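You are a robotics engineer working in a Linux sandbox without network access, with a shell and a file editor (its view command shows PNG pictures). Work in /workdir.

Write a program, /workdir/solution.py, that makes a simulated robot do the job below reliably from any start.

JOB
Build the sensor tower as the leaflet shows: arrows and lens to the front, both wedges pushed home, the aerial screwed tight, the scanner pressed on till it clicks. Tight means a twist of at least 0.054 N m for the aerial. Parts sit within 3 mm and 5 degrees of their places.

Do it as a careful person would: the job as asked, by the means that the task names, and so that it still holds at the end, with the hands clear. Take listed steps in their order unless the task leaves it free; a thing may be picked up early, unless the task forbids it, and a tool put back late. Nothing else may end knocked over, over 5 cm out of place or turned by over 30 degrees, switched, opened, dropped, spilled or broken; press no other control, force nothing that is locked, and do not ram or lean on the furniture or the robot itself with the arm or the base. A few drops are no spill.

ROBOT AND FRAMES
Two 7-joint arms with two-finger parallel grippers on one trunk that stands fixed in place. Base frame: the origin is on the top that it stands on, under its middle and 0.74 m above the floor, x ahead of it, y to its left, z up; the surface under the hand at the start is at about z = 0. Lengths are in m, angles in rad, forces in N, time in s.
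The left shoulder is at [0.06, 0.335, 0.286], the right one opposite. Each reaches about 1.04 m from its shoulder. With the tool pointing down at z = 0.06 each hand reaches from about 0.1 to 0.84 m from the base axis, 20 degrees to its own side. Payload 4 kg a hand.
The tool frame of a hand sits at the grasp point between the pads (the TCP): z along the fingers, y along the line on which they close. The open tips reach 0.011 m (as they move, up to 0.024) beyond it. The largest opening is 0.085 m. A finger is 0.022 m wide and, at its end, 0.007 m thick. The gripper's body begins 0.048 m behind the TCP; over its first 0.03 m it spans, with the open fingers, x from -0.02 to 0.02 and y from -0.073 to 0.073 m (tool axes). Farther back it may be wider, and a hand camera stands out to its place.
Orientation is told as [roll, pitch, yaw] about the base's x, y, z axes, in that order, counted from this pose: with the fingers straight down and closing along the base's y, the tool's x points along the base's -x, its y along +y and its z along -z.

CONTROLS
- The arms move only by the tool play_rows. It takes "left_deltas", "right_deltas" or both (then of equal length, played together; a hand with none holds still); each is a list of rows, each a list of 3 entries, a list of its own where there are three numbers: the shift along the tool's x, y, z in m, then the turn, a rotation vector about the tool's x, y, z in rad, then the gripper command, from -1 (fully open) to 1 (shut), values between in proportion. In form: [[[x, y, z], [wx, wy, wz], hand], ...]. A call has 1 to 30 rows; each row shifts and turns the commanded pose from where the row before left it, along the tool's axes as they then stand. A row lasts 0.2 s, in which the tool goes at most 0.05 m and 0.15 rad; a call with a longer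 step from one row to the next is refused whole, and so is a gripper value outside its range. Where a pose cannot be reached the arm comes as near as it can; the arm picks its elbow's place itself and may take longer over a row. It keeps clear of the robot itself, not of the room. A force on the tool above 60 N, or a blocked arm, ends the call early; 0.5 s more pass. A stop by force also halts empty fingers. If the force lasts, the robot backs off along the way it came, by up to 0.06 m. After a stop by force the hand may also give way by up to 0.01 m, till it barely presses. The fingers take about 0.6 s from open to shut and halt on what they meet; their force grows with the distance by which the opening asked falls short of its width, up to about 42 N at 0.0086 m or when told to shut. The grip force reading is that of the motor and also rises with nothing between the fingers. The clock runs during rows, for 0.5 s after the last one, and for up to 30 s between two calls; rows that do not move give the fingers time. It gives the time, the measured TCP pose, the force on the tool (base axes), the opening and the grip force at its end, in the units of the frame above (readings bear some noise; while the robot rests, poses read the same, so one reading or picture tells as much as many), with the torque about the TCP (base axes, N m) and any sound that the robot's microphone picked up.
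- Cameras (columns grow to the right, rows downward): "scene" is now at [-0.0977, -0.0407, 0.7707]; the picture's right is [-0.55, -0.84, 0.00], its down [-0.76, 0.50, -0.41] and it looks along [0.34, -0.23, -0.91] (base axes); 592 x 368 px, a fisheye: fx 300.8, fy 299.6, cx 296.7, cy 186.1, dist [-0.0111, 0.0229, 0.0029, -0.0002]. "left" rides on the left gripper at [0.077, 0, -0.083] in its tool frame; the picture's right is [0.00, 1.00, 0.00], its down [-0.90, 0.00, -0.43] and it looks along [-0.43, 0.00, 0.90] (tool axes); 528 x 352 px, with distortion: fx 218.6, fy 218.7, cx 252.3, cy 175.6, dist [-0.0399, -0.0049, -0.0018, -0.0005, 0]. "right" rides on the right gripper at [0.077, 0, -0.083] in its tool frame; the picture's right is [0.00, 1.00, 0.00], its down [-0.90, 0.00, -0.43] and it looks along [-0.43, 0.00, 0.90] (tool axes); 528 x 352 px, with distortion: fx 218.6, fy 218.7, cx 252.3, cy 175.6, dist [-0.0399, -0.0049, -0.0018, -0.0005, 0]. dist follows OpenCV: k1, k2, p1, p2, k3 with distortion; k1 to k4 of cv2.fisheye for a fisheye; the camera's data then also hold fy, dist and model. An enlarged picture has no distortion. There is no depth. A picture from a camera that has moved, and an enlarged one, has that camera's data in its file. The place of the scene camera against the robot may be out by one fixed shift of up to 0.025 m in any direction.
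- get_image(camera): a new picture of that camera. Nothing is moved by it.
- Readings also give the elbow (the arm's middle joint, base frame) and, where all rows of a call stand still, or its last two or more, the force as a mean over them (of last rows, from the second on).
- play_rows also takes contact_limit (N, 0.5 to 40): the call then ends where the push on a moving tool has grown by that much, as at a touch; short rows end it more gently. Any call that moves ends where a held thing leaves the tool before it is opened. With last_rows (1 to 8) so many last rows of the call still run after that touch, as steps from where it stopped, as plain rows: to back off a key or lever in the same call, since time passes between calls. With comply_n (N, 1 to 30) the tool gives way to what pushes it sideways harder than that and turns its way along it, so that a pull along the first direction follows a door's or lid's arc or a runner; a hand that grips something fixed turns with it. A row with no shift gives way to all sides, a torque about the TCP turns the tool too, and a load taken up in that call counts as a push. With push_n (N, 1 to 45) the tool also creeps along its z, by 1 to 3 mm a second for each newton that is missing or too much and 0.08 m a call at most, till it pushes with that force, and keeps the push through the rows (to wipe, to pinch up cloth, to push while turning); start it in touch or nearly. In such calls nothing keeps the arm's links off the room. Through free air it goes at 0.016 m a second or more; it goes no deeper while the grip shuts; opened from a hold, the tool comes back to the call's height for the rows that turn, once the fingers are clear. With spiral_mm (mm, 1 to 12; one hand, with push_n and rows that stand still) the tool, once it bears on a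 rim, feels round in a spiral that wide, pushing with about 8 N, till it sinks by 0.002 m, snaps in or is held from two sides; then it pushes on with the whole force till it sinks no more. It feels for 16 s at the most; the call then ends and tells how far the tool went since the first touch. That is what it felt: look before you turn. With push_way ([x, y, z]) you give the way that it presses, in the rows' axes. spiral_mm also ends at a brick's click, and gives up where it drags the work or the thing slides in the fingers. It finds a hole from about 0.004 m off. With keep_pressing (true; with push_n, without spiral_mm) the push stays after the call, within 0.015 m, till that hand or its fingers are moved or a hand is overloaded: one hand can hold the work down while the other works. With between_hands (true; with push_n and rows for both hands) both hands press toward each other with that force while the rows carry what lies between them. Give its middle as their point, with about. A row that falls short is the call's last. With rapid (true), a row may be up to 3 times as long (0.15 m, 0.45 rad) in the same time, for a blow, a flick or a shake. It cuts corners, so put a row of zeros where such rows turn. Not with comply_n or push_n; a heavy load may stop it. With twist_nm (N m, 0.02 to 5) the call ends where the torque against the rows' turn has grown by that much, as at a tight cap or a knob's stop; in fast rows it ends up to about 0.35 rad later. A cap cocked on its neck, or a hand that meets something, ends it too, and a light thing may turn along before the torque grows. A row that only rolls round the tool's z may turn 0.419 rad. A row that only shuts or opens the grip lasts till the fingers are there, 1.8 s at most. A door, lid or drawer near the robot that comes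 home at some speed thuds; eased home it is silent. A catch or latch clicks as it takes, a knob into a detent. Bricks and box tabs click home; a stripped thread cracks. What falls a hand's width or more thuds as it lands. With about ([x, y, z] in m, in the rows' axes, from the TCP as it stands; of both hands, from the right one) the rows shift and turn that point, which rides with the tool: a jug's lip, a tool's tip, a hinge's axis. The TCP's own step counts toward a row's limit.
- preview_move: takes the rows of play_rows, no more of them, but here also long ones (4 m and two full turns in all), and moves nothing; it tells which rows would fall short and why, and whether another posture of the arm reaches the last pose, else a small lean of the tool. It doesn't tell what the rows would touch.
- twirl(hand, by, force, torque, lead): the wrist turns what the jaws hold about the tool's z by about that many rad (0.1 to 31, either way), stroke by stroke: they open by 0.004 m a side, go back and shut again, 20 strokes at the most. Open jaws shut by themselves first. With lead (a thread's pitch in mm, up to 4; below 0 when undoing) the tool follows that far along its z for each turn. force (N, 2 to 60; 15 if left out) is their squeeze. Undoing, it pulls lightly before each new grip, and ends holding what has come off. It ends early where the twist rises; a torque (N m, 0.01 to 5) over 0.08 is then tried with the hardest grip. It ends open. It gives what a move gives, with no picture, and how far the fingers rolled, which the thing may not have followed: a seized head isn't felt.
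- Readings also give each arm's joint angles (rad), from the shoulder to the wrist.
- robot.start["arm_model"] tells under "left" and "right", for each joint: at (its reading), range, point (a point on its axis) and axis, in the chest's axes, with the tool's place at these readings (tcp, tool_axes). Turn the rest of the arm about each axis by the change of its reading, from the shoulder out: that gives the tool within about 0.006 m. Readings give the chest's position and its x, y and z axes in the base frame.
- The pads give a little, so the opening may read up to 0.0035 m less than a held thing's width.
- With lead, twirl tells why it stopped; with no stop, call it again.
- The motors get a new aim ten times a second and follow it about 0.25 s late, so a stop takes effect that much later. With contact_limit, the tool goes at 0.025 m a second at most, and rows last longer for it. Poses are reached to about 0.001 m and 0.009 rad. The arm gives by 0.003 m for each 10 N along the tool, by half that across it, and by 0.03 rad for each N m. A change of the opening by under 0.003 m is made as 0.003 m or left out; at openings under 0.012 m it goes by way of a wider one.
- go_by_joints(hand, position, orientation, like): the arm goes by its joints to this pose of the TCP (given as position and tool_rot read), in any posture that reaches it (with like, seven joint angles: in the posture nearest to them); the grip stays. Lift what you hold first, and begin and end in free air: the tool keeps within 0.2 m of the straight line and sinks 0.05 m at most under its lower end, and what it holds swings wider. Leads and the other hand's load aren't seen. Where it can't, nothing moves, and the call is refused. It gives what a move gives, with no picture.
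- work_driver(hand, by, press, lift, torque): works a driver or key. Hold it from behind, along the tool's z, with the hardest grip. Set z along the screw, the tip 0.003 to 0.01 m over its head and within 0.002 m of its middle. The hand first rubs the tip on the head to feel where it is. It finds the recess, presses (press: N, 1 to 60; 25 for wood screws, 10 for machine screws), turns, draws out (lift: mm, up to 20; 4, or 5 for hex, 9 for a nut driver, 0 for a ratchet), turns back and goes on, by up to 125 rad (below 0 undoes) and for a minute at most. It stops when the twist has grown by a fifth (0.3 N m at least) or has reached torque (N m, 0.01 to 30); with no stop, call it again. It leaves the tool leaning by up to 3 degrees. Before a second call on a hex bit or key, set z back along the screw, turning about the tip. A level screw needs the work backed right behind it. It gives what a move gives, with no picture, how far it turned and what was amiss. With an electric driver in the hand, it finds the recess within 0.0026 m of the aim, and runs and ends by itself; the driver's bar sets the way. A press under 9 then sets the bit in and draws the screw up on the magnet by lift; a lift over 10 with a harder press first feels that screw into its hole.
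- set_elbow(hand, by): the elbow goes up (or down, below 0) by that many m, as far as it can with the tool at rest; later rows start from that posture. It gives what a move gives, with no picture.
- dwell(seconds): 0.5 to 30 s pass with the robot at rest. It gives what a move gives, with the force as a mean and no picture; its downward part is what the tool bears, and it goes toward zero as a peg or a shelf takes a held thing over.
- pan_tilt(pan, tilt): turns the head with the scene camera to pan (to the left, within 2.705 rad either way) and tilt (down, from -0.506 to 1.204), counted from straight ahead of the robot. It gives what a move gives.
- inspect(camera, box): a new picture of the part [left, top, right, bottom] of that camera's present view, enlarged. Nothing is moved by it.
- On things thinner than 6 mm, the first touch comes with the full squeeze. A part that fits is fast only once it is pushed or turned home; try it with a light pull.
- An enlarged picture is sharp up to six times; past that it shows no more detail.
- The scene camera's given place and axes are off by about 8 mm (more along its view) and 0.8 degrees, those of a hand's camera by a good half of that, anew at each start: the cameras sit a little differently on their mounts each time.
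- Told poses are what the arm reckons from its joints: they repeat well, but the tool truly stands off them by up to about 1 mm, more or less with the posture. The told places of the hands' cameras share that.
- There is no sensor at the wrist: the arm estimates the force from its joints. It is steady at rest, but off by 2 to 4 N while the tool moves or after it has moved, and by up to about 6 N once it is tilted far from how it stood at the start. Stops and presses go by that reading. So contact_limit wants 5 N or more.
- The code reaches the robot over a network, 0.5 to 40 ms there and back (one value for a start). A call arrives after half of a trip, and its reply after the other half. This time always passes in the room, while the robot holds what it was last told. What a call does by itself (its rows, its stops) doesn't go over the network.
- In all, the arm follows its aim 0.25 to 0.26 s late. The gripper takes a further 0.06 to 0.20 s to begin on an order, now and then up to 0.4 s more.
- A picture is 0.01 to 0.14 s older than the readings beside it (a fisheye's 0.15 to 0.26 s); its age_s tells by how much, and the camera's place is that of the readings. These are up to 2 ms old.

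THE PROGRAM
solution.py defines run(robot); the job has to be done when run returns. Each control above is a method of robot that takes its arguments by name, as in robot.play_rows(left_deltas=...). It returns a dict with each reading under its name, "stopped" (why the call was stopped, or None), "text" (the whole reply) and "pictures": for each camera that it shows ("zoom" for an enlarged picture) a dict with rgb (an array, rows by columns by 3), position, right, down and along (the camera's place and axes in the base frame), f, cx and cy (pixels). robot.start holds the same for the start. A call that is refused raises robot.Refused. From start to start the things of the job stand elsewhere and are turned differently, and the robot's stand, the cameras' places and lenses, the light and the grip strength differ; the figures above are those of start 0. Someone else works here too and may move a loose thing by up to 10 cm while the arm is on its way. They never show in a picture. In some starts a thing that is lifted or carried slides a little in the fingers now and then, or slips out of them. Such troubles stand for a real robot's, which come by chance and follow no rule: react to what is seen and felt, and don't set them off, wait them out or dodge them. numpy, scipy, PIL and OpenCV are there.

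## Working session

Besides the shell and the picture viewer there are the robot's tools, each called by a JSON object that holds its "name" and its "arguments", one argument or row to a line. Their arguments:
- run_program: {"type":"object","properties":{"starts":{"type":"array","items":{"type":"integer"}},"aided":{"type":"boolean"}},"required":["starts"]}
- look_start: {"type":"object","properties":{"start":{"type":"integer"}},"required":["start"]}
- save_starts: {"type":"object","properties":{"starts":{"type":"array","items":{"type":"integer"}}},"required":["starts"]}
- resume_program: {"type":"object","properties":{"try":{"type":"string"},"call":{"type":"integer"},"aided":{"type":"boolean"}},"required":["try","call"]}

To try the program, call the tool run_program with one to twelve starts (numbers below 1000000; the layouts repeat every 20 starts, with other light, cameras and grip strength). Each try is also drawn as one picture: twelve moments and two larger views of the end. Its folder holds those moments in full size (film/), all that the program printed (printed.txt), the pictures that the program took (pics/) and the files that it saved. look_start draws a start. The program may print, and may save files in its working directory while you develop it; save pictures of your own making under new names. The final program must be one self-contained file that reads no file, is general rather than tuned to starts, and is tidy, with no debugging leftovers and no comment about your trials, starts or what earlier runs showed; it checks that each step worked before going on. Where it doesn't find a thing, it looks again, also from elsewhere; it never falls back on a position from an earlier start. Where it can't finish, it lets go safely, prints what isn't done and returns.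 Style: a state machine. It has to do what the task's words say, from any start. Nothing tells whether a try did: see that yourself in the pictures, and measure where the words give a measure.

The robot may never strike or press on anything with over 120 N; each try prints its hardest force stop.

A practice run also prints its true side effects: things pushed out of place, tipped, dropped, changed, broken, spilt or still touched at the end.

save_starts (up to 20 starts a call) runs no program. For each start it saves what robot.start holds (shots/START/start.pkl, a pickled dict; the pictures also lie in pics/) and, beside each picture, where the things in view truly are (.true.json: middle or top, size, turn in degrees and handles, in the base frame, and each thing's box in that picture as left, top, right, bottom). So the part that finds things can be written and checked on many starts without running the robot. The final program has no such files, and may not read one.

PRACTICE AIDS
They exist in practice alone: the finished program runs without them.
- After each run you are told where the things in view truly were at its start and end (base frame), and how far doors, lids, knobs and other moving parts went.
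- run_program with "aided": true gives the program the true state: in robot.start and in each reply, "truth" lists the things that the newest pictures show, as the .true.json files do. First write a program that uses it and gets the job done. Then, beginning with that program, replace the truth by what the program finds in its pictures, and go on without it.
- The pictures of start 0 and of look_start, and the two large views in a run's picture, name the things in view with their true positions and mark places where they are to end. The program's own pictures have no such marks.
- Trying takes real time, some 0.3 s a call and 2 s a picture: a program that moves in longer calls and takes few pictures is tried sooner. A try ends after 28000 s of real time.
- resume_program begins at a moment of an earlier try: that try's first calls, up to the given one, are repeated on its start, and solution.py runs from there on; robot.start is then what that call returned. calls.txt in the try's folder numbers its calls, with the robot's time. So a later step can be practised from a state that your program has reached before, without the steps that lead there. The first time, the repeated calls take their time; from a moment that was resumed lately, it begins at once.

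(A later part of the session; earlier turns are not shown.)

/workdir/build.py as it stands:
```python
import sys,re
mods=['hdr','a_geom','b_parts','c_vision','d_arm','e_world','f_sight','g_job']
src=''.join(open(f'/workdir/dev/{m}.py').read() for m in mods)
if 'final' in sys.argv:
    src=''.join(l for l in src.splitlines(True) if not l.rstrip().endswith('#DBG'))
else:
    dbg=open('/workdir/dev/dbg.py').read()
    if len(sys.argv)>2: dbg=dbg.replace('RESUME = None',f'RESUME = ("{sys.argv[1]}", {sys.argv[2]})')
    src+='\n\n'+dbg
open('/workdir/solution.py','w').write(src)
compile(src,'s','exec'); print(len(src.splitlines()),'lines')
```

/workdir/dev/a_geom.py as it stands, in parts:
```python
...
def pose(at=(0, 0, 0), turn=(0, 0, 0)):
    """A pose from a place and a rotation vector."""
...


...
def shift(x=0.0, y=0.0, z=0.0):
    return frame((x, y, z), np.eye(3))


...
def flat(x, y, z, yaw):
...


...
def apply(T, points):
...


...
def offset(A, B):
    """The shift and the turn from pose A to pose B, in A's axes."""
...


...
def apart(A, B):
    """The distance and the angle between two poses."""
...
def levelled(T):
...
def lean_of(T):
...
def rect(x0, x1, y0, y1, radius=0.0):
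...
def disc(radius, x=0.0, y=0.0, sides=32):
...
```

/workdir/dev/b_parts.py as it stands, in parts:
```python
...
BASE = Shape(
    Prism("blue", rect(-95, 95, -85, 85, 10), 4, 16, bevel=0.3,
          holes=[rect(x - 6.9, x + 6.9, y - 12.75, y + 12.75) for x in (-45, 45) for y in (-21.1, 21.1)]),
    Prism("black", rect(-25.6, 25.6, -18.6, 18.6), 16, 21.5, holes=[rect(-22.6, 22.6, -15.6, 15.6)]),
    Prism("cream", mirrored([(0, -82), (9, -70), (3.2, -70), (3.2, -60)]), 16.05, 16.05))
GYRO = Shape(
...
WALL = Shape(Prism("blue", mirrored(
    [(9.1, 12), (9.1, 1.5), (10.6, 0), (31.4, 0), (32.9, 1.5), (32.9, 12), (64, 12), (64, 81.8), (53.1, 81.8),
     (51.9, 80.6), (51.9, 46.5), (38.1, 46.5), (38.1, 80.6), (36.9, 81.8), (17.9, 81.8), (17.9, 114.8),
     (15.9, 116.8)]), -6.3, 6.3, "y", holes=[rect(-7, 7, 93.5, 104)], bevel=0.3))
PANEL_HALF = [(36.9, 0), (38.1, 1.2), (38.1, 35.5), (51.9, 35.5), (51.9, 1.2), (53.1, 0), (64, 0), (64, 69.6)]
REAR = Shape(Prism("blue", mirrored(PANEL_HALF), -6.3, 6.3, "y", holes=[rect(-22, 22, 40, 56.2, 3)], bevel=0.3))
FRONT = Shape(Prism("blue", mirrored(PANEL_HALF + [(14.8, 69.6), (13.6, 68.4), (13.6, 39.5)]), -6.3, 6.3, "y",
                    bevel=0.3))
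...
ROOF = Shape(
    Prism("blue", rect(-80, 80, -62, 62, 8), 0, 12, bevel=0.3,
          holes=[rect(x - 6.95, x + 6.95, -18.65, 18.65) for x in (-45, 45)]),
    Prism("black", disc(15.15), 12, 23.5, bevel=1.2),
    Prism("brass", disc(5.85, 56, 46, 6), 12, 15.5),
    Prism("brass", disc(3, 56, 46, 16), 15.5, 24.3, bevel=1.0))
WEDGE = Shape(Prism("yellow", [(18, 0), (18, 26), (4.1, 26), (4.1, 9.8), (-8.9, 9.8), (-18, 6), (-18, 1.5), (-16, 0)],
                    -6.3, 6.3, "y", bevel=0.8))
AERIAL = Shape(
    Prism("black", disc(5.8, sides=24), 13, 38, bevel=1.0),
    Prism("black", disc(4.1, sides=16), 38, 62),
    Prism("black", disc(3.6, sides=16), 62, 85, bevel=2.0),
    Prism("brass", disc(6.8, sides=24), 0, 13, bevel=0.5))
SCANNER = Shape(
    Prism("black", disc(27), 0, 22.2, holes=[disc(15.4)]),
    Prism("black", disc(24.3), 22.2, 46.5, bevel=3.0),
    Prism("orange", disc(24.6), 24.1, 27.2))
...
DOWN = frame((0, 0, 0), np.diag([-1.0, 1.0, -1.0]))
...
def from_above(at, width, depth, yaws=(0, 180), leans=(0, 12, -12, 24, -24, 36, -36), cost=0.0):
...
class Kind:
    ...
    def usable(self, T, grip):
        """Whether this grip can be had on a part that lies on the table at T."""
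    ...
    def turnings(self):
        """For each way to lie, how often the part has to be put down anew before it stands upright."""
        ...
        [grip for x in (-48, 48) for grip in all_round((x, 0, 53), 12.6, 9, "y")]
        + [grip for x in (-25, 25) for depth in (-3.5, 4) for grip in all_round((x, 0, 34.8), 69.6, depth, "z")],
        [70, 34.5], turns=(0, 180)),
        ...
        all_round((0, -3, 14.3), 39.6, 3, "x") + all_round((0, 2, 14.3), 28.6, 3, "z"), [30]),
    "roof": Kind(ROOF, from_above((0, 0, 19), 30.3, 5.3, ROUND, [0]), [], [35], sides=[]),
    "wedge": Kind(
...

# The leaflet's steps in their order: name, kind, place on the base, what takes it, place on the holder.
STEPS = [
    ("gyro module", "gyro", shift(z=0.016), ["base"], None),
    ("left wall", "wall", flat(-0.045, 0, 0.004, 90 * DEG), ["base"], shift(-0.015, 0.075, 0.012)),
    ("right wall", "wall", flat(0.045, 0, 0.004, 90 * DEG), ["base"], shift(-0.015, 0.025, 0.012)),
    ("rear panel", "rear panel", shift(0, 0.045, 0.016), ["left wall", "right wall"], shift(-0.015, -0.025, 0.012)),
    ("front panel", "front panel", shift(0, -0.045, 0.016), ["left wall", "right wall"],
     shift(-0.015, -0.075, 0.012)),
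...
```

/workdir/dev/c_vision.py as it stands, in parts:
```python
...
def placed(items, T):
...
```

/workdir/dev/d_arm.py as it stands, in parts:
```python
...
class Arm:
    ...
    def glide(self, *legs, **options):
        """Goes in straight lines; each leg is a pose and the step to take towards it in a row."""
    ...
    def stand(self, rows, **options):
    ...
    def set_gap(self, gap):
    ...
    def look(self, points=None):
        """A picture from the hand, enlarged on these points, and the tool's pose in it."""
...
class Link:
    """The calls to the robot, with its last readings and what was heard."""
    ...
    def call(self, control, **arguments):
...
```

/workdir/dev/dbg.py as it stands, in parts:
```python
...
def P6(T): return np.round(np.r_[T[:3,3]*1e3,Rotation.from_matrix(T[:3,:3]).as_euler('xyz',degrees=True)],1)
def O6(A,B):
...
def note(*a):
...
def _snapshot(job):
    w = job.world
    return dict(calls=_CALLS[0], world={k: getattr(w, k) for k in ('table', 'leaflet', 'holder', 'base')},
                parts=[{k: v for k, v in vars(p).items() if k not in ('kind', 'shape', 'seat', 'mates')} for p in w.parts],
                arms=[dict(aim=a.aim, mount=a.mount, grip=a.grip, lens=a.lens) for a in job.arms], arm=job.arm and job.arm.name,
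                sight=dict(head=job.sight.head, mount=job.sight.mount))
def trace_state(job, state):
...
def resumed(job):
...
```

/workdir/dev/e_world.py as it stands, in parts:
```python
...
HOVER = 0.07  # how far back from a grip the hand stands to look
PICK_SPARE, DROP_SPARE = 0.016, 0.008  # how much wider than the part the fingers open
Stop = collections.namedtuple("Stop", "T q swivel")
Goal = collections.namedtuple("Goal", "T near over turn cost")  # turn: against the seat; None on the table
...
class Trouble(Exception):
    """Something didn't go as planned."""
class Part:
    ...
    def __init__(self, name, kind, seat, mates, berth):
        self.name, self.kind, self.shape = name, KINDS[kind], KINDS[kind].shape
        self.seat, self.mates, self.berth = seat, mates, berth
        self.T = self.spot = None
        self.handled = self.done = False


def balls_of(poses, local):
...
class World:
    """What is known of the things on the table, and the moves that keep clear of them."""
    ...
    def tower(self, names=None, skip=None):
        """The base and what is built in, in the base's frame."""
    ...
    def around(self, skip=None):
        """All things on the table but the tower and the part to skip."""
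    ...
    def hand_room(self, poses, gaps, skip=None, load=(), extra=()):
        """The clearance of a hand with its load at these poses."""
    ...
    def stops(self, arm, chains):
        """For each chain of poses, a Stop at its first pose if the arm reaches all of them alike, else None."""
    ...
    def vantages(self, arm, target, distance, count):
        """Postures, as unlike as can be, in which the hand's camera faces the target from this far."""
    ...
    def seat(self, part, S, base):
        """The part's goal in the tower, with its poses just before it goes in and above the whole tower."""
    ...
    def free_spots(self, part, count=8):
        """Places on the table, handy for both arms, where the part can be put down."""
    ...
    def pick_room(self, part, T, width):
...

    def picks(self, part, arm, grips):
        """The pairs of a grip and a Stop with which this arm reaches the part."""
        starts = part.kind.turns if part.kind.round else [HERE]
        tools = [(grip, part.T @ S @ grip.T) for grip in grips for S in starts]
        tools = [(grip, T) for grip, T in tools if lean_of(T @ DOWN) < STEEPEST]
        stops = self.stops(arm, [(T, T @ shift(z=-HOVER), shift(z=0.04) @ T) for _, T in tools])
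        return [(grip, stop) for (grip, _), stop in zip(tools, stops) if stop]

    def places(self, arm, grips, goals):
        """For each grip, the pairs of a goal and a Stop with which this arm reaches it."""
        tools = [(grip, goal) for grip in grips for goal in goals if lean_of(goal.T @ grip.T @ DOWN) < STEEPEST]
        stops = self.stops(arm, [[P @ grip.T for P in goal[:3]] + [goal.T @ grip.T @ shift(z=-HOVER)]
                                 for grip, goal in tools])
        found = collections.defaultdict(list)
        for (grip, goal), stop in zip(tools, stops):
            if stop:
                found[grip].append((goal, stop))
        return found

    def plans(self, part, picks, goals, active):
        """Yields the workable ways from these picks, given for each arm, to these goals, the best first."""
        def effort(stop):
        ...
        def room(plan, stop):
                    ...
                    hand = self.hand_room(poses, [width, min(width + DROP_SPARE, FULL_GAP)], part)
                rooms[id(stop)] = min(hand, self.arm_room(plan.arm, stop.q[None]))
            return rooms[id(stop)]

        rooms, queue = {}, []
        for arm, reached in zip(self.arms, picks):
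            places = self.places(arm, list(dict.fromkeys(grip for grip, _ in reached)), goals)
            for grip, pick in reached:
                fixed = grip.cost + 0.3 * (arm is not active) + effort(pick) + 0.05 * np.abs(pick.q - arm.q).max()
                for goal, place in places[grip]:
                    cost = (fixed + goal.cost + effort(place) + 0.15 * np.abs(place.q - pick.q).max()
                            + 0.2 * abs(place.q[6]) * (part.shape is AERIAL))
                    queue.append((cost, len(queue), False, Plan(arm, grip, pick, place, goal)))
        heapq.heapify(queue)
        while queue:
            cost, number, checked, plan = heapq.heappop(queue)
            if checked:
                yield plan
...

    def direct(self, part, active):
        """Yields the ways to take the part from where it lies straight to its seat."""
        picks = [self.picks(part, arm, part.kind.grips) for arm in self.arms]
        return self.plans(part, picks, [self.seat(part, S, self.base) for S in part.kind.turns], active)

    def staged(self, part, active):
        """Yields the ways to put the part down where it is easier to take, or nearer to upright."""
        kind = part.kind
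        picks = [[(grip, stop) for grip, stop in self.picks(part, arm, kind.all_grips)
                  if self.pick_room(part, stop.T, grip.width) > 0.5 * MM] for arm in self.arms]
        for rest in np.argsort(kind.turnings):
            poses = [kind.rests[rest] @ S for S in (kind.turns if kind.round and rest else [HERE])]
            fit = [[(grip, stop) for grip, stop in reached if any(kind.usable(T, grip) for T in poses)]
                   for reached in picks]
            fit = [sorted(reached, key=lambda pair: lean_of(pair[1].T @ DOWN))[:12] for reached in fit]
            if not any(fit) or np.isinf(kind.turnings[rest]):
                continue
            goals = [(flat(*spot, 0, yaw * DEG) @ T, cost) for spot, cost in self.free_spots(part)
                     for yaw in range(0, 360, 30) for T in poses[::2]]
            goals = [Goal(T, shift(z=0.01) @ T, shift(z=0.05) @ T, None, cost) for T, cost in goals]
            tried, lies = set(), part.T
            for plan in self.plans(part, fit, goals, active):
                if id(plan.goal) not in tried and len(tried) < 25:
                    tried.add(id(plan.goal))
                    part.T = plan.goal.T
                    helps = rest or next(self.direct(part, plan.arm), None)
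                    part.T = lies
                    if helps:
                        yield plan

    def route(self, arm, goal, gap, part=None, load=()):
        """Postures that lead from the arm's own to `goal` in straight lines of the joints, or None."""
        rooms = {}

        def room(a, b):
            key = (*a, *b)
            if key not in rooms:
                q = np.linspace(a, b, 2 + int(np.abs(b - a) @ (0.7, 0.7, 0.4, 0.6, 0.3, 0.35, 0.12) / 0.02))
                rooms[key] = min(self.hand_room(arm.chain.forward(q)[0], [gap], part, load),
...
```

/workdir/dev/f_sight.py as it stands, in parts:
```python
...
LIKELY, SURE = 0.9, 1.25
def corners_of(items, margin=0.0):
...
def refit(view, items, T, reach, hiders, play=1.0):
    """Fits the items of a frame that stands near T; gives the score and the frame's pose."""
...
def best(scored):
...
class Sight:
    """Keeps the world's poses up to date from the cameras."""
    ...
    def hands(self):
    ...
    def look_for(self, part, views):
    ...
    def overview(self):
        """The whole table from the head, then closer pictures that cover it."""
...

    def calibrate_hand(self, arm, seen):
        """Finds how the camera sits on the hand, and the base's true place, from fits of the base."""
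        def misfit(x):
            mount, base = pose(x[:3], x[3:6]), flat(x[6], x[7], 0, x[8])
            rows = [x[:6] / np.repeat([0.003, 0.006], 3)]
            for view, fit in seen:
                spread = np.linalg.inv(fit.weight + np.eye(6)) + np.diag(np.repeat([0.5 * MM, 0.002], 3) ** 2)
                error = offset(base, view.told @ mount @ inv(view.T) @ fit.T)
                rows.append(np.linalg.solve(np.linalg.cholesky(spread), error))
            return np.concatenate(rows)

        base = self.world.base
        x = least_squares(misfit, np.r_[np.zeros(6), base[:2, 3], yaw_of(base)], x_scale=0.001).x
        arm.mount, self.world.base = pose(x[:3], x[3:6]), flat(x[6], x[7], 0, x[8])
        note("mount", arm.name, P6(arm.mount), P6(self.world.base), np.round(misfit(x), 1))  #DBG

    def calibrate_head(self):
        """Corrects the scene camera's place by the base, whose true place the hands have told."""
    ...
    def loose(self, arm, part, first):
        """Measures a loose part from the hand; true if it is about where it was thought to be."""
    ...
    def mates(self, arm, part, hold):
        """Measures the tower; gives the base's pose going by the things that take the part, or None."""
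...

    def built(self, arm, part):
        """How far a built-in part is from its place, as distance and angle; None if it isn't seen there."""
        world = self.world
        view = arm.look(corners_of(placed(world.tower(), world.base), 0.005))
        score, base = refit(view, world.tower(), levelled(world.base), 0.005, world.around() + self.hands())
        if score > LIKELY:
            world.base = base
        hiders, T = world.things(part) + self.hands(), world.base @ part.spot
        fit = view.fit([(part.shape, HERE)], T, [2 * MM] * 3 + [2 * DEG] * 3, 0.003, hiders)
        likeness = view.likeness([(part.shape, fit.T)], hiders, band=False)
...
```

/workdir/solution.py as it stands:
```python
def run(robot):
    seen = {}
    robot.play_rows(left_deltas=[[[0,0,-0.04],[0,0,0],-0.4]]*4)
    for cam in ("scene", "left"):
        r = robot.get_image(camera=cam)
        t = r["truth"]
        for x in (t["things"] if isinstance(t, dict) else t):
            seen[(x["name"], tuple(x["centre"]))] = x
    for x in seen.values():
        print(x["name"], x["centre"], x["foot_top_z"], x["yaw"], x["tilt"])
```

```bash
cd /workdir/dev; mkdir -p ../bak; cp *.py ../bak/; python - <<'E'
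import re
s=open('b_parts.py').read()
def rep(a,b,n=1):
    global s
    assert s.count(a)>=1,a
    s=s.replace(a,b)
rep('85, 10), 4, 16, bevel','85, 10), 4, 16.6, bevel')
rep('18.6), 16, 21.5,','18.6), 16.6, 21.7,')
rep('16.05, 16.05','16.65, 16.65')
rep('''(64, 81.8), (53.1, 81.8),
     (51.9, 80.6), (51.9, 46.5), (38.1, 46.5), (38.1, 80.6), (36.9, 81.8), (17.9, 81.8), (17.9, 114.8),
     (15.9, 116.8)]), -6.3, 6.3, "y", holes=[rect(-7, 7, 93.5, 104)]''','''(64, 82), (53.1, 82),
     (51.9, 80.8), (51.9, 46.5), (38.1, 46.5), (38.1, 80.8), (36.9, 82), (17.9, 82), (17.9, 114.7),
     (15.9, 116.7)]), -6.3, 6.3, "y", holes=[rect(-7, 7, 93.8, 104.5)]''')
rep('(64, 69.6)]','(64, 69.9)]'); rep('[(14.8, 69.6), (13.6, 68.4), (13.6, 39.5)]','[(14.8, 69.9), (13.6, 68.7), (13.6, 39.7)]')
rep('62, 8), 0, 12, bevel','62, 8), 0, 12.6, bevel')
rep('disc(15.15), 12, 23.5','disc(15.15), 12.6, 24'); rep('6), 12, 15.5)','6), 12.6, 16)'); rep('16), 15.5, 24.3','16), 16, 24.6')
rep('(x, 0, 34.8), 69.6','(x, 0, 35), 70')
rep('from_above((0, 0, 19), 30.3, 5.3,','from_above((0, 0, 19), 30.3, 5,')
rep('shift(z=0.016), ["base"]','shift(z=0.0166), ["base"]')
rep('0, 0.004, 90','0, 0.0046, 90'); rep('0.045, 0.016)','0.045, 0.0166)'); rep('0.0555','0.0564'); rep('0.0858','0.0866'); rep('0.0978','0.0992'); rep('0.1013','0.1026')
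rep('[5.5])','[5.1])')
rep('''# The leaflet's steps''','''PINCHES = from_above((4.7, 0, 17.5), 26.5, 5.5, (90, 270), (0, 15, -15))  # on a wedge's head and the tab before it

# The leaflet's steps''')
rep('''    ("rear panel", "rear panel", shift(0, 0.045, 0.0166), ["left wall", "right wall"], shift(-0.015, -0.025, 0.012)),''','''    ("rear panel", "rear panel", shift(0, 0.045, 0.0166), WALLS, shift(-0.015, -0.025, 0.012)),''')
rep('''["left wall", "right wall"],
     shift(-0.015, -0.075, 0.012)),''','''WALLS, shift(-0.015, -0.075, 0.012)),''')
rep('shift(z=0.0866), ["left wall", "right wall"]','shift(z=0.0866), WALLS')
rep('STEPS = [','WALLS = ["left wall", "right wall"]\nSTEPS = [')
open('b_parts.py','w').write(s)

s=open('e_world.py').read()
rep('''        self.handled = self.done = False
''','''        self.handled = self.done = False
        self.doubts = collections.Counter()  # how often each pair of an arm and a grip has failed on it
''')
rep('''                fixed = grip.cost + 0.3 * (arm is not active) + effort(pick) + 0.05 * np.abs(pick.q - arm.q).max()
''','''                fixed = (grip.cost + 0.5 * part.doubts[arm, grip] + 0.3 * (arm is not active)
                         + effort(pick) + 0.05 * np.abs(pick.q - arm.q).max())
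''')
rep('shift(z=0.04) @ T) for _, T in tools])','shift(z=LIFT) @ T) for _, T in tools])')
rep('''PICK_SPARE, DROP''','''LIFT = 0.055  # how far a part is lifted before it is carried
PICK_SPARE, DROP''')
a=s.index('    def direct(self'); b=s.index('    def route(self')
s=s[:a]+'''    def seats(self, part):
        return [self.seat(part, S, self.base) for S in part.kind.turns]

    def landings(self, part, poses):
        """Goals on the table for a part that is to lie in one of these ways."""
        found = [(flat(*spot, 0, yaw * DEG) @ T, cost) for spot, cost in self.free_spots(part)
                 for yaw in range(0, 360, 30) for T in poses]
        return [Goal(T, shift(z=0.01) @ T, shift(z=LIFT) @ T, None, cost) for T, cost in found]

    def direct(self, part, active):
        """Yields the ways to take the part from where it lies straight to its seat."""
        picks = [self.picks(part, arm, part.kind.grips) for arm in self.arms]
        return self.plans(part, picks, self.seats(part), active)

    def staged(self, part, active):
        """Yields the ways to put the part down where it is easier to take, or nearer to upright."""
        kind = part.kind
        picks = [[(grip, stop) for grip, stop in self.picks(part, arm, kind.all_grips)
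                  if self.pick_room(part, stop.T, grip.width) > 0.5 * MM] for arm in self.arms]
        for rest in np.argsort(kind.turnings):
            poses = [kind.rests[rest] @ S for S in (kind.turns if kind.round and rest else [HERE])]
            fit = [[(grip, stop) for grip, stop in reached if any(kind.usable(T, grip) for T in poses)]
                   for reached in picks]
            fit = [sorted(reached, key=lambda pair: lean_of(pair[1].T @ DOWN))[:12] for reached in fit]
            if not any(fit) or np.isinf(kind.turnings[rest]):
                continue
            tried, lies = set(), part.T
            for plan in self.plans(part, fit, self.landings(part, poses[::2]), active):
                if id(plan.goal) not in tried and len(tried) < 25:
                    tried.add(id(plan.goal))
                    part.T = plan.goal.T
                    helps = rest or next(self.direct(part, plan.arm), None)
                    part.T = lies
                    if helps:
                        yield plan

    def onward(self, part, arm, grip, goals):
        """The best way to one of these goals for a part that is in the hand, or None."""
        picks = [[(grip, Stop(arm.T, arm.q, 0.0))] * (each is arm) for each in self.arms]
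        return next(self.plans(part, picks, goals, arm), None)

'''+s[b:]
rep('''        stops = self.stops(arm, [[P @ grip.T for P in goal[:3]] + [goal.T @ grip.T @ shift(z=-HOVER)]
''','''        stops = self.stops(arm, [[P @ grip.T for P in goal[:3]] + [goal.T @ grip.T @ shift(z=-HOVER)]
''')
open('e_world.py','w').write(s)

s=open('f_sight.py').read()
a=s.index('    def built(self')
s=s[:a]+'''    def view_tower(self, arm):
        """A picture of the tower from the hand; the base's pose is renewed by it."""
        world = self.world
        view = arm.look(corners_of(placed(world.tower(), world.base), 0.005))
        score, base = refit(view, world.tower(), levelled(world.base), 0.005, world.around() + self.hands())
        note("   tower", round(score, 2), O6(world.base, base))  #DBG
        if score > LIKELY:
            world.base = base
        view.base, view.hands = world.base, self.hands()
        return view

    def sits(self, views, part):
        """Where a built-in part sits on the base, looking from its seat back along its way in; None if unseen."""
        world, found = self.world, []
        for back in np.arange(0, part.kind.entries[0] + 0.006, 0.005):
            for view in views:
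                hiders = world.around(part) + placed(world.tower(skip=part), view.base) + view.hands
                start = view.base @ part.spot @ shift(*-back * part.kind.way)
                fit = view.fit([(part.shape, HERE)], start, [1.5 * MM] * 3 + [1.5 * DEG] * 3, 0.003, hiders)
                likeness = view.likeness([(part.shape, fit.T)], hiders, band=False)
                note("   sits", part.name, round(fit.support, 2), round(likeness, 2), O6(view.base @ part.spot, fit.T))  #DBG
                if likeness > 0:
                    found.append((fit.support - 0.1 * bool(back), inv(view.base) @ fit.T))
            if best(found)[0] > 0.8:
                break
        support, T = best(found)
        return T if support > 0.5 else None
'''
open('f_sight.py','w').write(s)
E
cat > g_job.py <<'E'


# ---------------------------------------------------------------- the job

TOUCH = 7  # the push, in N, that counts as a touch
SEATED = 0.0015  # how near to its seat a part has to come before it is let go
TWIST, PITCH = 0.075, 1.0  # the aerial's torque in N m, and its thread in mm
PATIENCE = 8  # how many mishaps are borne with one part


class Job:
    """The state machine: each state is a method that returns the next state, or None at the end."""

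    def __init__(self, robot):
        self.link = Link(robot)
        self.arms = [Arm(self.link, name) for name in ("left", "right")]
        self.world = World(self.arms)
        self.sight = Sight(self.link, self.world)
        self.arm = None  # the arm that isn't parked
        self.part = self.plan = self.tool = self.goal = None
        self.hold = None  # the pose of the part in the tool frame while it is held
        self.mishaps = collections.Counter()

    def run(self):
        state = self.begin
        state = resumed(self) or state  #DBG
        while state:
            trace_state(self, state)  #DBG
            try:
                state = state()
            except (Trouble, self.link.robot.Refused) as trouble:
                print(f"{state.__name__}: {trouble}")
                note("!!", trouble)  #DBG
                self.mishaps[self.part] += 1
                if state == self.give_up:
                    state = self.report
                else:
                    state = self.recover if self.mishaps[self.part] <= PATIENCE else self.give_up

    # ---- moves that the states share

    def swing(self, arm, q, splits=3):
        try:
            arrived = arm.swing(q)
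        except self.link.robot.Refused:
            if not splits:
                raise
            self.swing(arm, (arm.q + q) / 2, splits - 1)
            return self.swing(arm, q, splits - 1)
        if not arrived:
            raise Trouble(f"the arm was stopped: {self.link.reply['stopped']}")

    def travel(self, q):
        load = [] if self.hold is None else [(self.part.shape, self.hold)]
        path = None if q is None else self.world.route(self.arm, q, self.arm.gap, load and self.part, load)
        if path is None:
            raise Trouble("there is no free way")
        for posture in path:
            self.swing(self.arm, posture)

    def use(self, arm):
        """Parks the arm in use unless it is this one."""
        if self.arm and self.arm is not arm:
            self.travel(self.arm.PARKED)
        self.arm = arm

    def ease(self, *legs, limit=TOUCH):
        if not self.arm.glide(*legs, contact_limit=limit):
            raise Trouble(f"the hand was stopped: {self.link.reply['stopped']}")

    def holding(self):
        return abs(self.arm.gap - self.plan.grip.width + MM) < 0.003 and self.arm.grip == 1

    def check_hold(self):
        if not self.holding():
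            raise Trouble(f"the {self.part.name} isn't in the fingers")

    def let_go(self, width):
        """Opens the fingers from this width and draws the hand back."""
        self.arm.set_gap(width + DROP_SPARE)
        self.hold = None
        self.ease((self.arm.aim @ shift(z=-HOVER), 0.005), limit=12)

    def measure(self):
        """Looks at the held part and the tower together, and renews the goal."""
        arm, part, world = self.arm, self.part, self.world
        self.check_hold()
        self.hold = self.sight.held(arm, part, self.hold)
        base = self.sight.mates(arm, part, self.hold)
        if base is None:
            raise Trouble("the tower isn't where it was")
        self.goal = world.seat(part, self.goal.turn, base)

    def way(self):
        return self.goal.T[:3, :3] @ self.part.kind.way

    def short(self):
        """How far the held part still is from its seat."""
        return (self.goal.T - self.arm.T @ self.hold)[:3, 3] @ self.way()

    def lined_up(self, short):
        """The tool's pose with the held part this far before its seat."""
        return shift(*-short * self.way()) @ self.goal.T @ inv(self.hold)

    def advance(self, limit):
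        """Moves the part on towards its seat till it touches, slowly where it may meet something."""
        start, short = self.arm.aim, self.short()
        marks = [(mark + margin, step) for mark in [*self.part.kind.entries, 0.0]
                 for margin, step in ((0.005, 0.004), (-0.003, 0.001))]
        legs = []
        for left, step in marks:
            if left < min([short] + [gone for gone, _ in legs]):
                legs.append((left, step))
        self.arm.glide(*((shift(*self.way() * (short - left)) @ start, step) for left, step in legs),
                       contact_limit=limit)
        note("   advanced", round(self.short() / MM, 1), O6(self.goal.T, self.arm.T @ self.hold))  #DBG
        self.check_hold()

    def press(self, rows, force, **options):
        self.arm.stand(rows, push_n=force, push_way=(self.way() @ self.arm.T[:3, :3]).tolist(), **options)
        note("   pressed", round(self.short() / MM, 1), O6(self.goal.T, self.arm.T @ self.hold))  #DBG
        self.check_hold()

    # ---- getting to know the workplace

    def begin(self):
        self.use(None)
        for arm in self.arms:
            self.swing(arm, arm.PARKED)
        self.sight.room()
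        views = self.sight.overview()
        self.sight.tower(views[:1])
        self.sight.survey(views, [])
        return self.calibrate

    def calibrate(self):
        """Looks at the base from several sides with each hand, to learn how the cameras sit."""
        world = self.world
        for arm in self.arms:
            self.use(arm)
            seen = []
            for q in world.vantages(arm, world.base[:3, 3], 0.3, 3):
                self.travel(q)
                view = arm.look(corners_of([(BASE, world.base)], 0.03))
                hiders = world.around() + self.sight.hands()
                start = refit(view, world.tower(), world.base, 0.03, hiders, 6)[1]
                fit = view.fit(world.tower(), start, [0.005] * 3 + [0.02] * 3, 0.004, hiders)
                note("   calibrate", round(fit.support, 2), P6(fit.T))  #DBG
                if fit.support > 0.7:
                    seen.append((view, fit))
                    world.base = levelled(fit.T)
            if len(seen) < 2:
                raise Trouble("the base isn't seen from the hand")
            self.sight.calibrate_hand(arm, seen)
        self.use(None)
        self.sight.calibrate_head()
        return self.survey

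    def survey(self):
        """Looks over the table from the head, with both arms out of the way."""
        self.use(None)
        views = self.sight.overview()
        self.sight.tower(views[:1])
        self.sight.survey(views, [part for part in self.world.parts if part.spot is None])
        return self.choose

    def search(self):
        """Looks for a missing part with the hands' cameras, from places all over the table."""
        world, part = self.world, self.part
        for arm, side in zip(self.arms, (1, -1)):
            for x, y in itertools.product((0.1, 0.4), (0.0, 0.3)):
                for q in world.vantages(arm, np.array([x, side * y, 0]), 0.35, 2):
                    self.use(arm)
                    self.travel(q)
                    self.sight.look_for(part, [arm.look()])
                    if part.T is not None:
                        return self.choose
        self.sight.false_leads.clear()
        self.mishaps[part] += PATIENCE // 3
        raise Trouble(f"the {part.name} isn't in sight")

    # ---- fetching a part

    def choose(self):
        """Takes the leaflet's next step and plans it."""
        world = self.world
        part = next((part for part in world.parts if not part.done), None)
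        if part is None:
            return self.inspect
        self.part, self.plan = part, None
        if part.spot is not None:
            return self.verify
        if part.T is None:
            return self.search
        self.plan = next(itertools.chain(world.direct(part, self.arm), world.staged(part, self.arm)), None)
        if self.plan is None:
            raise Trouble(f"there is no way to take the {part.name}")
        self.goal = self.plan.goal
        return self.approach

    def approach(self):
        """Brings the open hand over the part and measures it from there."""
        arm, grip, pick = self.plan[:3]
        part, planned = self.part, self.part.T
        self.use(arm)
        arm.set_gap(grip.width + PICK_SPARE)
        self.travel(self.world.posture(arm, pick.T @ shift(z=-HOVER), pick.swivel))
        if not self.sight.loose(arm, part, True):
            self.sight.false_leads.append((part.shape, apply(planned, part.shape.middle)))
            raise Trouble(f"the {part.name} isn't where it was")
        distance, angle = apart(planned, part.T)
        self.tool = part.T @ inv(planned) @ pick.T
        if distance > 0.015 or angle > 15 * DEG or self.world.pick_room(part, self.tool, grip.width) < 0:
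            return self.choose
        return self.grasp

    def grasp(self):
        arm, part, nominal = self.arm, self.part, inv(self.tool) @ self.part.T
        arm.glide((self.tool @ shift(z=-HOVER), 0.01))
        self.ease((self.tool @ shift(z=-0.03), 0.005), (self.tool, 0.003))
        if not self.sight.loose(arm, part, False):
            raise Trouble(f"the {part.name} isn't between the fingers")
        arm.glide((part.T @ inv(nominal), 0.002))
        arm.set_gap(0)
        self.check_hold()
        x, _, z, _, pitch, _ = offset(arm.T, part.T @ inv(nominal))
        self.hold = pose((x, 0, z), (0, pitch, 0)) @ nominal
        part.handled, part.berth, part.T = True, None, None
        return self.lift

    def lift(self):
        self.ease((shift(z=LIFT) @ self.arm.aim, 0.004), limit=15)
        return self.carry

    def carry(self):
        self.check_hold()
        self.travel(self.world.posture(self.arm, self.goal.over @ inv(self.hold), self.plan.place.swivel))
        return self.set_down if self.goal.turn is None else self.lower

    def set_down(self):
        """Puts the part on the table, to be taken anew."""
        arm, part = self.arm, self.part
        self.check_hold()
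        self.hold = self.sight.held(arm, part, self.hold)
        tool = self.goal.T @ inv(self.hold)
        arm.glide((shift(z=0.008) @ tool, 0.005), (shift(z=-0.003) @ tool, 0.001), contact_limit=TOUCH)
        part.T = self.goal.T
        self.let_go(self.plan.grip.width)
        return self.choose

    # ---- building it in

    def lower(self):
        """Brings the part from above the tower to just before where it goes in."""
        self.measure()
        self.arm.glide((self.goal.over @ inv(self.hold), 0.005))
        self.ease((self.goal.near @ inv(self.hold), 0.005))
        self.measure()
        self.arm.glide((self.goal.near @ inv(self.hold), 0.002))
        return self.fitting()

    def fitting(self):
        return {WEDGE: self.slide_in, AERIAL: self.screw_on, SCANNER: self.press_on}.get(self.part.shape, self.sink)

    def sink(self):
        """Lowers the part onto its seat; where it catches, lines it up anew, pushes, and then feels round."""
        remedies = [lambda: self.arm.glide((self.lined_up(self.short() + 0.003), 0.002)),
                    lambda: self.press(3, 10), lambda: self.press(5, 10, spiral_mm=3)]
        for remedy in remedies * 2:
            self.advance(10)
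            if self.short() > SEATED:
                self.measure()
            if self.short() < SEATED:
                return self.release
            remedy()
        raise Trouble(f"the {self.part.name} doesn't go in")

    def slide_in(self):
        """Slides a wedge through its tab. The light tower would slide along unfelt, so this goes by sight."""
        for short in (0.015, -MM):
            self.arm.glide((shift(z=0.3 * MM) @ self.lined_up(min(short, self.short())), 0.002), contact_limit=10)
            self.measure()
            note("   slid", round(self.short() / MM, 1), O6(self.goal.T, self.arm.T @ self.hold))  #DBG
            if self.short() > max(short, 0) + 0.003:
                raise Trouble(f"the {self.part.name} doesn't go in")
        return self.release

    def screw_on(self):
        arm = self.arm
        self.advance(6)
        self.measure()
        note("   on stud", round(self.short() / MM, 1), O6(self.goal.T, self.arm.T @ self.hold))  #DBG
        for _ in range(4):
            reply = self.link.call("twirl", hand=arm.name, by=12.0, force=15, torque=TWIST, lead=PITCH)
            note("   twirled", round(self.short() / MM, 1), reply["text"])  #DBG
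            arm.aim = arm.T
            arm.look(corners_of([(AERIAL, self.goal.T)], 0.006))  #DBG
            if reply["stopped"]:
                break
        return self.release

    def press_on(self):
        self.advance(8)
        self.measure()
        note("   on boss", round(self.short() / MM, 1), O6(self.goal.T, self.arm.T @ self.hold))  #DBG
        self.link.heard = ""
        for force in (10, 15, 20, 26, 33):
            self.press(5, force)
            if "click" in self.link.heard:
                break
        self.measure()
        return self.release

    def release(self):
        part = self.part
        part.spot = part.seat @ self.goal.turn
        self.let_go(self.plan.grip.width)
        return self.pinch if part.shape is WEDGE else self.verify

    def pinch(self):
        """Squeezes a wedge's head against its tab: that pushes it home without pushing the tower."""
        world, part = self.world, self.part
        for arm in sorted(self.arms, key=lambda arm: arm is not self.arm):
            picks = world.picks(part, world.base @ part.spot, arm, PINCHES)
            if picks:
                break
        else:
            return self.verify
        grip, stop = min(picks, key=lambda pick: 10 * lean_of(pick[1].T @ DOWN) + np.abs(pick[1].q - arm.q).max())
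        self.use(arm)
        arm.set_gap(grip.width + 0.012)
        self.travel(world.posture(arm, stop.T @ shift(z=-0.05), stop.swivel))
        self.sight.view_tower(arm)
        tool = world.base @ part.spot @ grip.T
        arm.glide((tool @ shift(z=-0.05), 0.005))
        self.ease((tool, 0.003))
        arm.set_gap(0)
        home = abs(arm.gap - grip.width) < 1.2 * MM
        self.let_go(grip.width + 0.004)
        if not home:
            raise Trouble(f"the {part.name} isn't home")
        return self.verify

    def verify(self):
        """Checks with the hand clear that the part sits in its place."""
        part = self.part
        views = [self.sight.view_tower(self.arm)] if self.arm else []
        if not self.in_place(part, self.sight.sits(views, part)):
            self.judge(part, self.look_round())
        else:
            part.done = True
        return self.choose

    def in_place(self, part, T):
        if T is None:
            return False
        distance, angle = apart(part.spot, T)
        return distance < 0.0025 and (lean_of(T) if part.kind.round else angle) < 4 * DEG

    def look_round(self):
        """Pictures of the tower from three sides."""
        world, views = self.world, []
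        self.arm = self.arm or self.arms[int(world.base[1, 3] < 0)]
        for q in world.vantages(self.arm, apply(world.base, (0, 0, 0.08)), 0.27, 3):
            self.travel(q)
            views.append(self.sight.view_tower(self.arm))
        return views

    def judge(self, part, views):
        """Settles by these pictures whether the part is done, or has to be taken again."""
        T = self.sight.sits(views, part)
        part.done = self.in_place(part, T)
        if not part.done:
            part.spot, part.T = None, None if T is None else self.world.base @ T
            raise Trouble(f"the {part.name} isn't in its place")

    # ---- mishaps and the end

    def recover(self):
        """Gets the hand clear after a mishap, and picks the state to go on from."""
        arm, part, world = self.arm, self.part, self.world
        if part is None:
            return self.begin
        if self.plan:
            part.doubts[self.plan.arm, self.plan.grip] += 1
        if self.hold is not None and self.holding():
            return self.withdraw
        self.hold = None
        if arm and world.hand_room([arm.T], [arm.gap]) < 0.02:
            self.let_go(arm.gap * (arm.grip == 1) or arm.gap - DROP_SPARE)
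        return self.survey

    def withdraw(self):
        """Takes the held part away from the tower, finds that again and plans anew."""
        arm, part, world, grip = self.arm, self.part, self.world, self.plan.grip
        held = arm.aim @ self.hold
        if self.goal.turn is not None and apart(held, self.goal.T)[0] < 0.1:
            out = shift(*self.way() * min(0, self.short() - part.kind.entries[0] - 0.005)) @ arm.aim
            self.ease((out, 0.003), (shift(z=self.goal.over[2, 3] + 0.02 - (out @ self.hold)[2, 3]) @ out, 0.005),
                      limit=20)
        elif held[2, 3] < 0.15:
            self.ease((shift(z=0.04) @ arm.aim, 0.004), limit=20)
        self.sight.tower([arm.look(), *self.sight.overview()[:1]])
        choices = [world.seats(part)] * (grip in part.kind.grips and self.mishaps[part] % 2)
        for goals in choices + [world.landings(part, [rest]) for rest in part.kind.rests]:
            plan = world.onward(part, arm, grip, goals)
            if plan:
                self.plan, self.goal = plan, plan.goal
                return self.carry
        raise Trouble(f"there is no place for the {part.name}")

    def inspect(self):
        """Looks the finished tower over."""
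        views = self.look_round()
        for self.part in self.world.parts[6:]:
            self.judge(self.part, views)
        self.use(None)
        return self.report

    def give_up(self):
        """Lowers what is held till it rests on something, lets go and parks the arm."""
        if self.hold is not None and self.holding():
            drop = corners_of([(self.part.shape, self.arm.T @ self.hold)])[:, 2].min() + 0.003
            self.arm.glide((shift(z=-drop) @ self.arm.aim, 0.003), contact_limit=TOUCH)
            self.let_go(self.plan.grip.width)
        self.hold = None
        self.use(None)
        return self.report

    def report(self):
        left = [part.name for part in self.world.parts if not part.done]
        print("Not done: " + ", ".join(left) if left else "The tower is built.")


def run(robot):
    Job(robot).run()
E
python - <<'E'
s=open('/workdir/dev/e_world.py').read()
def rep(a,b):
    global s
    assert s.count(a)>=1,a
    s=s.replace(a,b)
rep('''    def picks(self, part, arm, grips):
        """The pairs of a grip and a Stop with which this arm reaches the part."""''','''    def picks(self, part, lies, arm, grips):
        """The pairs of a grip and a Stop with which this arm reaches the part where it lies."""''')
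rep('(grip, part.T @ S @ grip.T) for grip in grips','(grip, lies @ S @ grip.T) for grip in grips')
rep('''    def direct(self, part, active):
        """Yields the ways to take the part from where it lies straight to its seat."""
        picks = [self.picks(part, arm,''','''    def direct(self, part, lies, active):
        """Yields the ways to take the part from where it lies straight to its seat."""
        picks = [self.picks(part, lies, arm,''')
rep('self.picks(part, arm, kind.all_grips)','self.picks(part, part.T, arm, kind.all_grips)')
rep('''            tried, lies = set(), part.T
''','''            tried = set()
''')
rep('''                    part.T = plan.goal.T
                    helps = rest or next(self.direct(part, plan.arm), None)
                    part.T = lies
                    if helps:
''','''                    if rest or next(self.direct(part, plan.goal.T, plan.arm), None):
''')
open('/workdir/dev/e_world.py','w').write(s)
s=open('/workdir/dev/g_job.py').read()
rep('world.direct(part, self.arm)','world.direct(part, part.T, self.arm)')
open('/workdir/dev/g_job.py','w').write(s)
s=open('/workdir/dev/dbg.py').read()
rep("('kind', 'shape', 'seat', 'mates')","('kind', 'shape', 'seat', 'mates', 'doubts')")
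open('/workdir/dev/dbg.py','w').write(s)
E
cd /workdir; python build.py; python -m pyflakes solution.py 2>&1 | head
```

```text
1966 lines
python3.13: No module named pyflakes
```

{"name": "run_program", "arguments": {
  "starts": [0,1,4,5]
}}

```text
start 0: the program ran to its end; ended at 624 s after 270 calls; force stops 0; side effects: none; picture: runs/020_start0/film.png
truly, at the start (base frame, m): tower base middle [0.229, -0.056, 0.011], turned -177.0 degrees; gyro module middle [0.167, -0.197, 0.011], turned 52.0 degrees; tabbed side wall middle [0.375, 0.195, 0.07], turned -90.0 degrees; tabbed side wall middle [0.425, 0.195, 0.07], turned -90.0 degrees; notched front panel middle [0.275, 0.195, 0.047], turned -90.0 degrees; windowed rear panel middle [0.325, 0.195, 0.047], turned -90.0 degrees; camera middle [0.406, -0.02, 0.015], turned -122.0 degrees; roof plate middle [0.405, -0.272, 0.012], turned -88.0 degrees; wedge middle [0.294, -0.314, 0.013], turned -118.0 degrees; wedge middle [0.328, -0.436, 0.013], turned -97.0 degrees; laser scanner middle [0.189, 0.128, 0.024], turned -82.0 degrees; aerial middle [0.4, 0.103, 0.055], turned -90.0 degrees; leaflet middle [0.584, -0.055, 0.133], turned -90.0 degrees; panel holder middle [0.35, 0.18, 0.017], turned -90.0 degrees
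truly, at the end (base frame, m): tower base middle [0.229, -0.055, 0.011], turned -177.0 degrees; gyro module middle [0.23, -0.055, 0.028], turned -177.0 degrees; tabbed side wall middle [0.185, -0.057, 0.063], turned -87.0 degrees; tabbed side wall middle [0.275, -0.052, 0.063], turned -87.0 degrees; notched front panel middle [0.275, 0.194, 0.047], turned -90.0 degrees; windowed rear panel middle [0.232, -0.1, 0.052], turned -177.0 degrees; camera middle [0.406, -0.02, 0.015], turned -122.0 degrees; roof plate middle [0.405, -0.272, 0.012], turned -88.0 degrees; wedge middle [0.294, -0.314, 0.013], turned -118.0 degrees; wedge middle [0.328, -0.436, 0.013], turned -97.0 degrees; laser scanner middle [0.189, 0.128, 0.024], turned -82.0 degrees; aerial middle [0.399, 0.103, 0.055], turned -90.0 degrees
lift: the hand was stopped: stopped in row 8 (left hand): the held thing left the tool; the commanded pose is now the measured one
approach: the front panel isn't where it was
approach: the front panel isn't where it was
choose: there is no way to take the front panel
choose: there is no way to take the front panel
choose: there is no way to take the front panel
choose: there is no way to take the front panel
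choose: there is no way to take the front panel
choose: there is no way to take the front panel
Not done: front panel, camera, roof, left wedge, right wedge, aerial, scanner
calls 270 cpu 44

start 1: the program ran to its end; ended at 245 s after 158 calls; force stops 0; side effects: none; picture: runs/020_start1/film.png
truly, at the start (base frame, m): tower base middle [0.251, 0.091, 0.011], turned -102.0 degrees; gyro module middle [0.0, 0.116, 0.011], turned 135.0 degrees; tabbed side wall middle [0.269, 0.354, 0.07], turned -94.0 degrees; tabbed side wall middle [0.319, 0.351, 0.07], turned -94.0 degrees; notched front panel middle [0.169, 0.361, 0.047], turned -94.0 degrees; windowed rear panel middle [0.219, 0.358, 0.047], turned -94.0 degrees; camera middle [0.087, -0.083, 0.015], turned 111.0 degrees; roof plate middle [0.253, -0.118, 0.012], turned -91.0 degrees; wedge middle [0.217, -0.293, 0.013], turned -88.0 degrees; wedge middle [0.346, -0.202, 0.013], turned -80.0 degrees; laser scanner middle [0.082, 0.103, 0.024], turned -77.0 degrees; aerial middle [0.287, 0.261, 0.055], turned -94.0 degrees; leaflet middle [0.478, 0.017, 0.133], turned -92.0 degrees; panel holder middle [0.243, 0.341, 0.017], turned -94.0 degrees
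truly, at the end (base frame, m): tower base middle [0.251, 0.091, 0.011], turned -102.0 degrees; gyro module middle [0.251, 0.092, 0.028], turned -103.0 degrees; tabbed side wall middle [0.269, 0.354, 0.07], turned -94.0 degrees; tabbed side wall middle [0.319, 0.351, 0.07], turned -94.0 degrees; notched front panel middle [0.169, 0.361, 0.047], turned -94.0 degrees; windowed rear panel middle [0.219, 0.358, 0.047], turned -94.0 degrees; camera middle [0.087, -0.083, 0.015], turned 111.0 degrees; roof plate middle [0.253, -0.118, 0.012], turned -91.0 degrees; wedge middle [0.217, -0.293, 0.013], turned -88.0 degrees; wedge middle [0.346, -0.202, 0.013], turned -80.0 degrees; laser scanner middle [0.082, 0.103, 0.024], turned -77.0 degrees; aerial middle [0.287, 0.261, 0.055], turned -94.0 degrees
lift: the hand was stopped: stopped in row 9 (left hand): the held thing left the tool; the commanded pose is now the measured one
approach: the left wall isn't where it was
approach: the left wall isn't where it was
approach: the left wall isn't where it was
approach: the left wall isn't where it was
approach: the left wall isn't where it was
approach: the left wall isn't where it was
approach: the left wall isn't where it was
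approach: the left wall isn't where it was
Not done: left wall, right wall, rear panel, front panel, camera, roof, left wedge, right wedge, aerial, scanner
calls 158 cpu 21

start 4: the program ran to its end; ended at 744 s after 379 calls; force stops 0; side effects: none; picture: runs/020_start4/film.png
truly, at the start (base frame, m): tower base middle [0.29, -0.009, 0.011], turned -89.0 degrees; gyro module middle [0.131, -0.133, 0.011], turned -97.0 degrees; tabbed side wall middle [0.382, 0.219, 0.07], turned -93.0 degrees; tabbed side wall middle [0.432, 0.216, 0.07], turned -93.0 degrees; notched front panel middle [0.282, 0.223, 0.047], turned -93.0 degrees; windowed rear panel middle [0.332, 0.221, 0.047], turned -93.0 degrees; camera middle [0.056, -0.113, 0.015], turned 13.0 degrees; roof plate middle [0.356, -0.217, 0.012], turned -80.0 degrees; wedge middle [0.267, -0.348, 0.013], turned -79.0 degrees; wedge middle [0.248, -0.235, 0.013], turned -100.0 degrees; laser scanner middle [0.106, 0.004, 0.024], turned -85.0 degrees; aerial middle [0.403, 0.126, 0.055], turned -93.0 degrees; panel holder middle [0.357, 0.205, 0.017], turned -93.0 degrees; leaflet middle [0.584, -0.005, 0.133], turned -90.0 degrees
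truly, at the end (base frame, m): tower base middle [0.289, -0.013, 0.011], turned -88.0 degrees; tabbed side wall middle [0.291, -0.058, 0.063], turned -178.0 degrees; tabbed side wall middle [0.287, 0.032, 0.063], turned -178.0 degrees; notched front panel middle [0.244, -0.015, 0.052], turned -88.0 degrees; windowed rear panel middle [0.334, -0.011, 0.052], turned -88.0 degrees; camera middle [0.237, -0.015, 0.071], turned -87.0 degrees; roof plate middle [0.288, -0.013, 0.099], turned -87.0 degrees; wedge middle [0.291, -0.061, 0.112], turned -87.0 degrees; wedge middle [0.286, 0.035, 0.112], turned 92.0 degrees; laser scanner middle [0.288, -0.013, 0.123], turned 98.0 degrees; aerial middle [0.337, -0.067, 0.145], turned 128.0 degrees
slide_in: the tower isn't where it was
The tower is built.
calls 379 cpu 37

start 5: the program ran to its end; ended at 714 s after 340 calls; force stops 0; side effects: none; picture: runs/020_start5/film.png
truly, at the start (base frame, m): tower base middle [0.368, 0.085, 0.011], turned -80.0 degrees; gyro module middle [0.178, -0.062, 0.011], turned 19.0 degrees; tabbed side wall middle [0.308, 0.393, 0.07], turned -83.0 degrees; tabbed side wall middle [0.357, 0.399, 0.07], turned -83.0 degrees; notched front panel middle [0.208, 0.38, 0.047], turned -83.0 degrees; windowed rear panel middle [0.258, 0.387, 0.047], turned -83.0 degrees; camera middle [0.169, 0.043, 0.015], turned -140.0 degrees; roof plate middle [0.371, -0.127, 0.012], turned -84.0 degrees; wedge middle [0.238, -0.235, 0.013], turned -88.0 degrees; wedge middle [0.485, -0.197, 0.013], turned -65.0 degrees; laser scanner middle [0.2, 0.211, 0.024], turned -80.0 degrees; aerial middle [0.344, 0.305, 0.055], turned -83.0 degrees; leaflet middle [0.584, 0.095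, 0.133], turned -90.0 degrees; panel holder middle [0.285, 0.375, 0.017], turned -83.0 degrees
truly, at the end (base frame, m): tower base middle [0.368, 0.085, 0.011], turned -80.0 degrees; tabbed side wall middle [0.377, 0.042, 0.063], turned -170.0 degrees; tabbed side wall middle [0.36, 0.13, 0.063], turned -170.0 degrees; notched front panel middle [0.324, 0.078, 0.052], turned -80.0 degrees; windowed rear panel middle [0.413, 0.094, 0.052], turned -80.0 degrees; camera middle [0.319, 0.077, 0.071], turned -80.0 degrees; roof plate middle [0.369, 0.086, 0.099], turned -79.0 degrees; wedge middle [0.377, 0.039, 0.112], turned -79.0 degrees; wedge middle [0.36, 0.133, 0.112], turned 101.0 degrees; laser scanner middle [0.369, 0.086, 0.123], turned -37.0 degrees; aerial middle [0.424, 0.039, 0.145], turned 159.0 degrees
The tower is built.
calls 340 cpu 32
```

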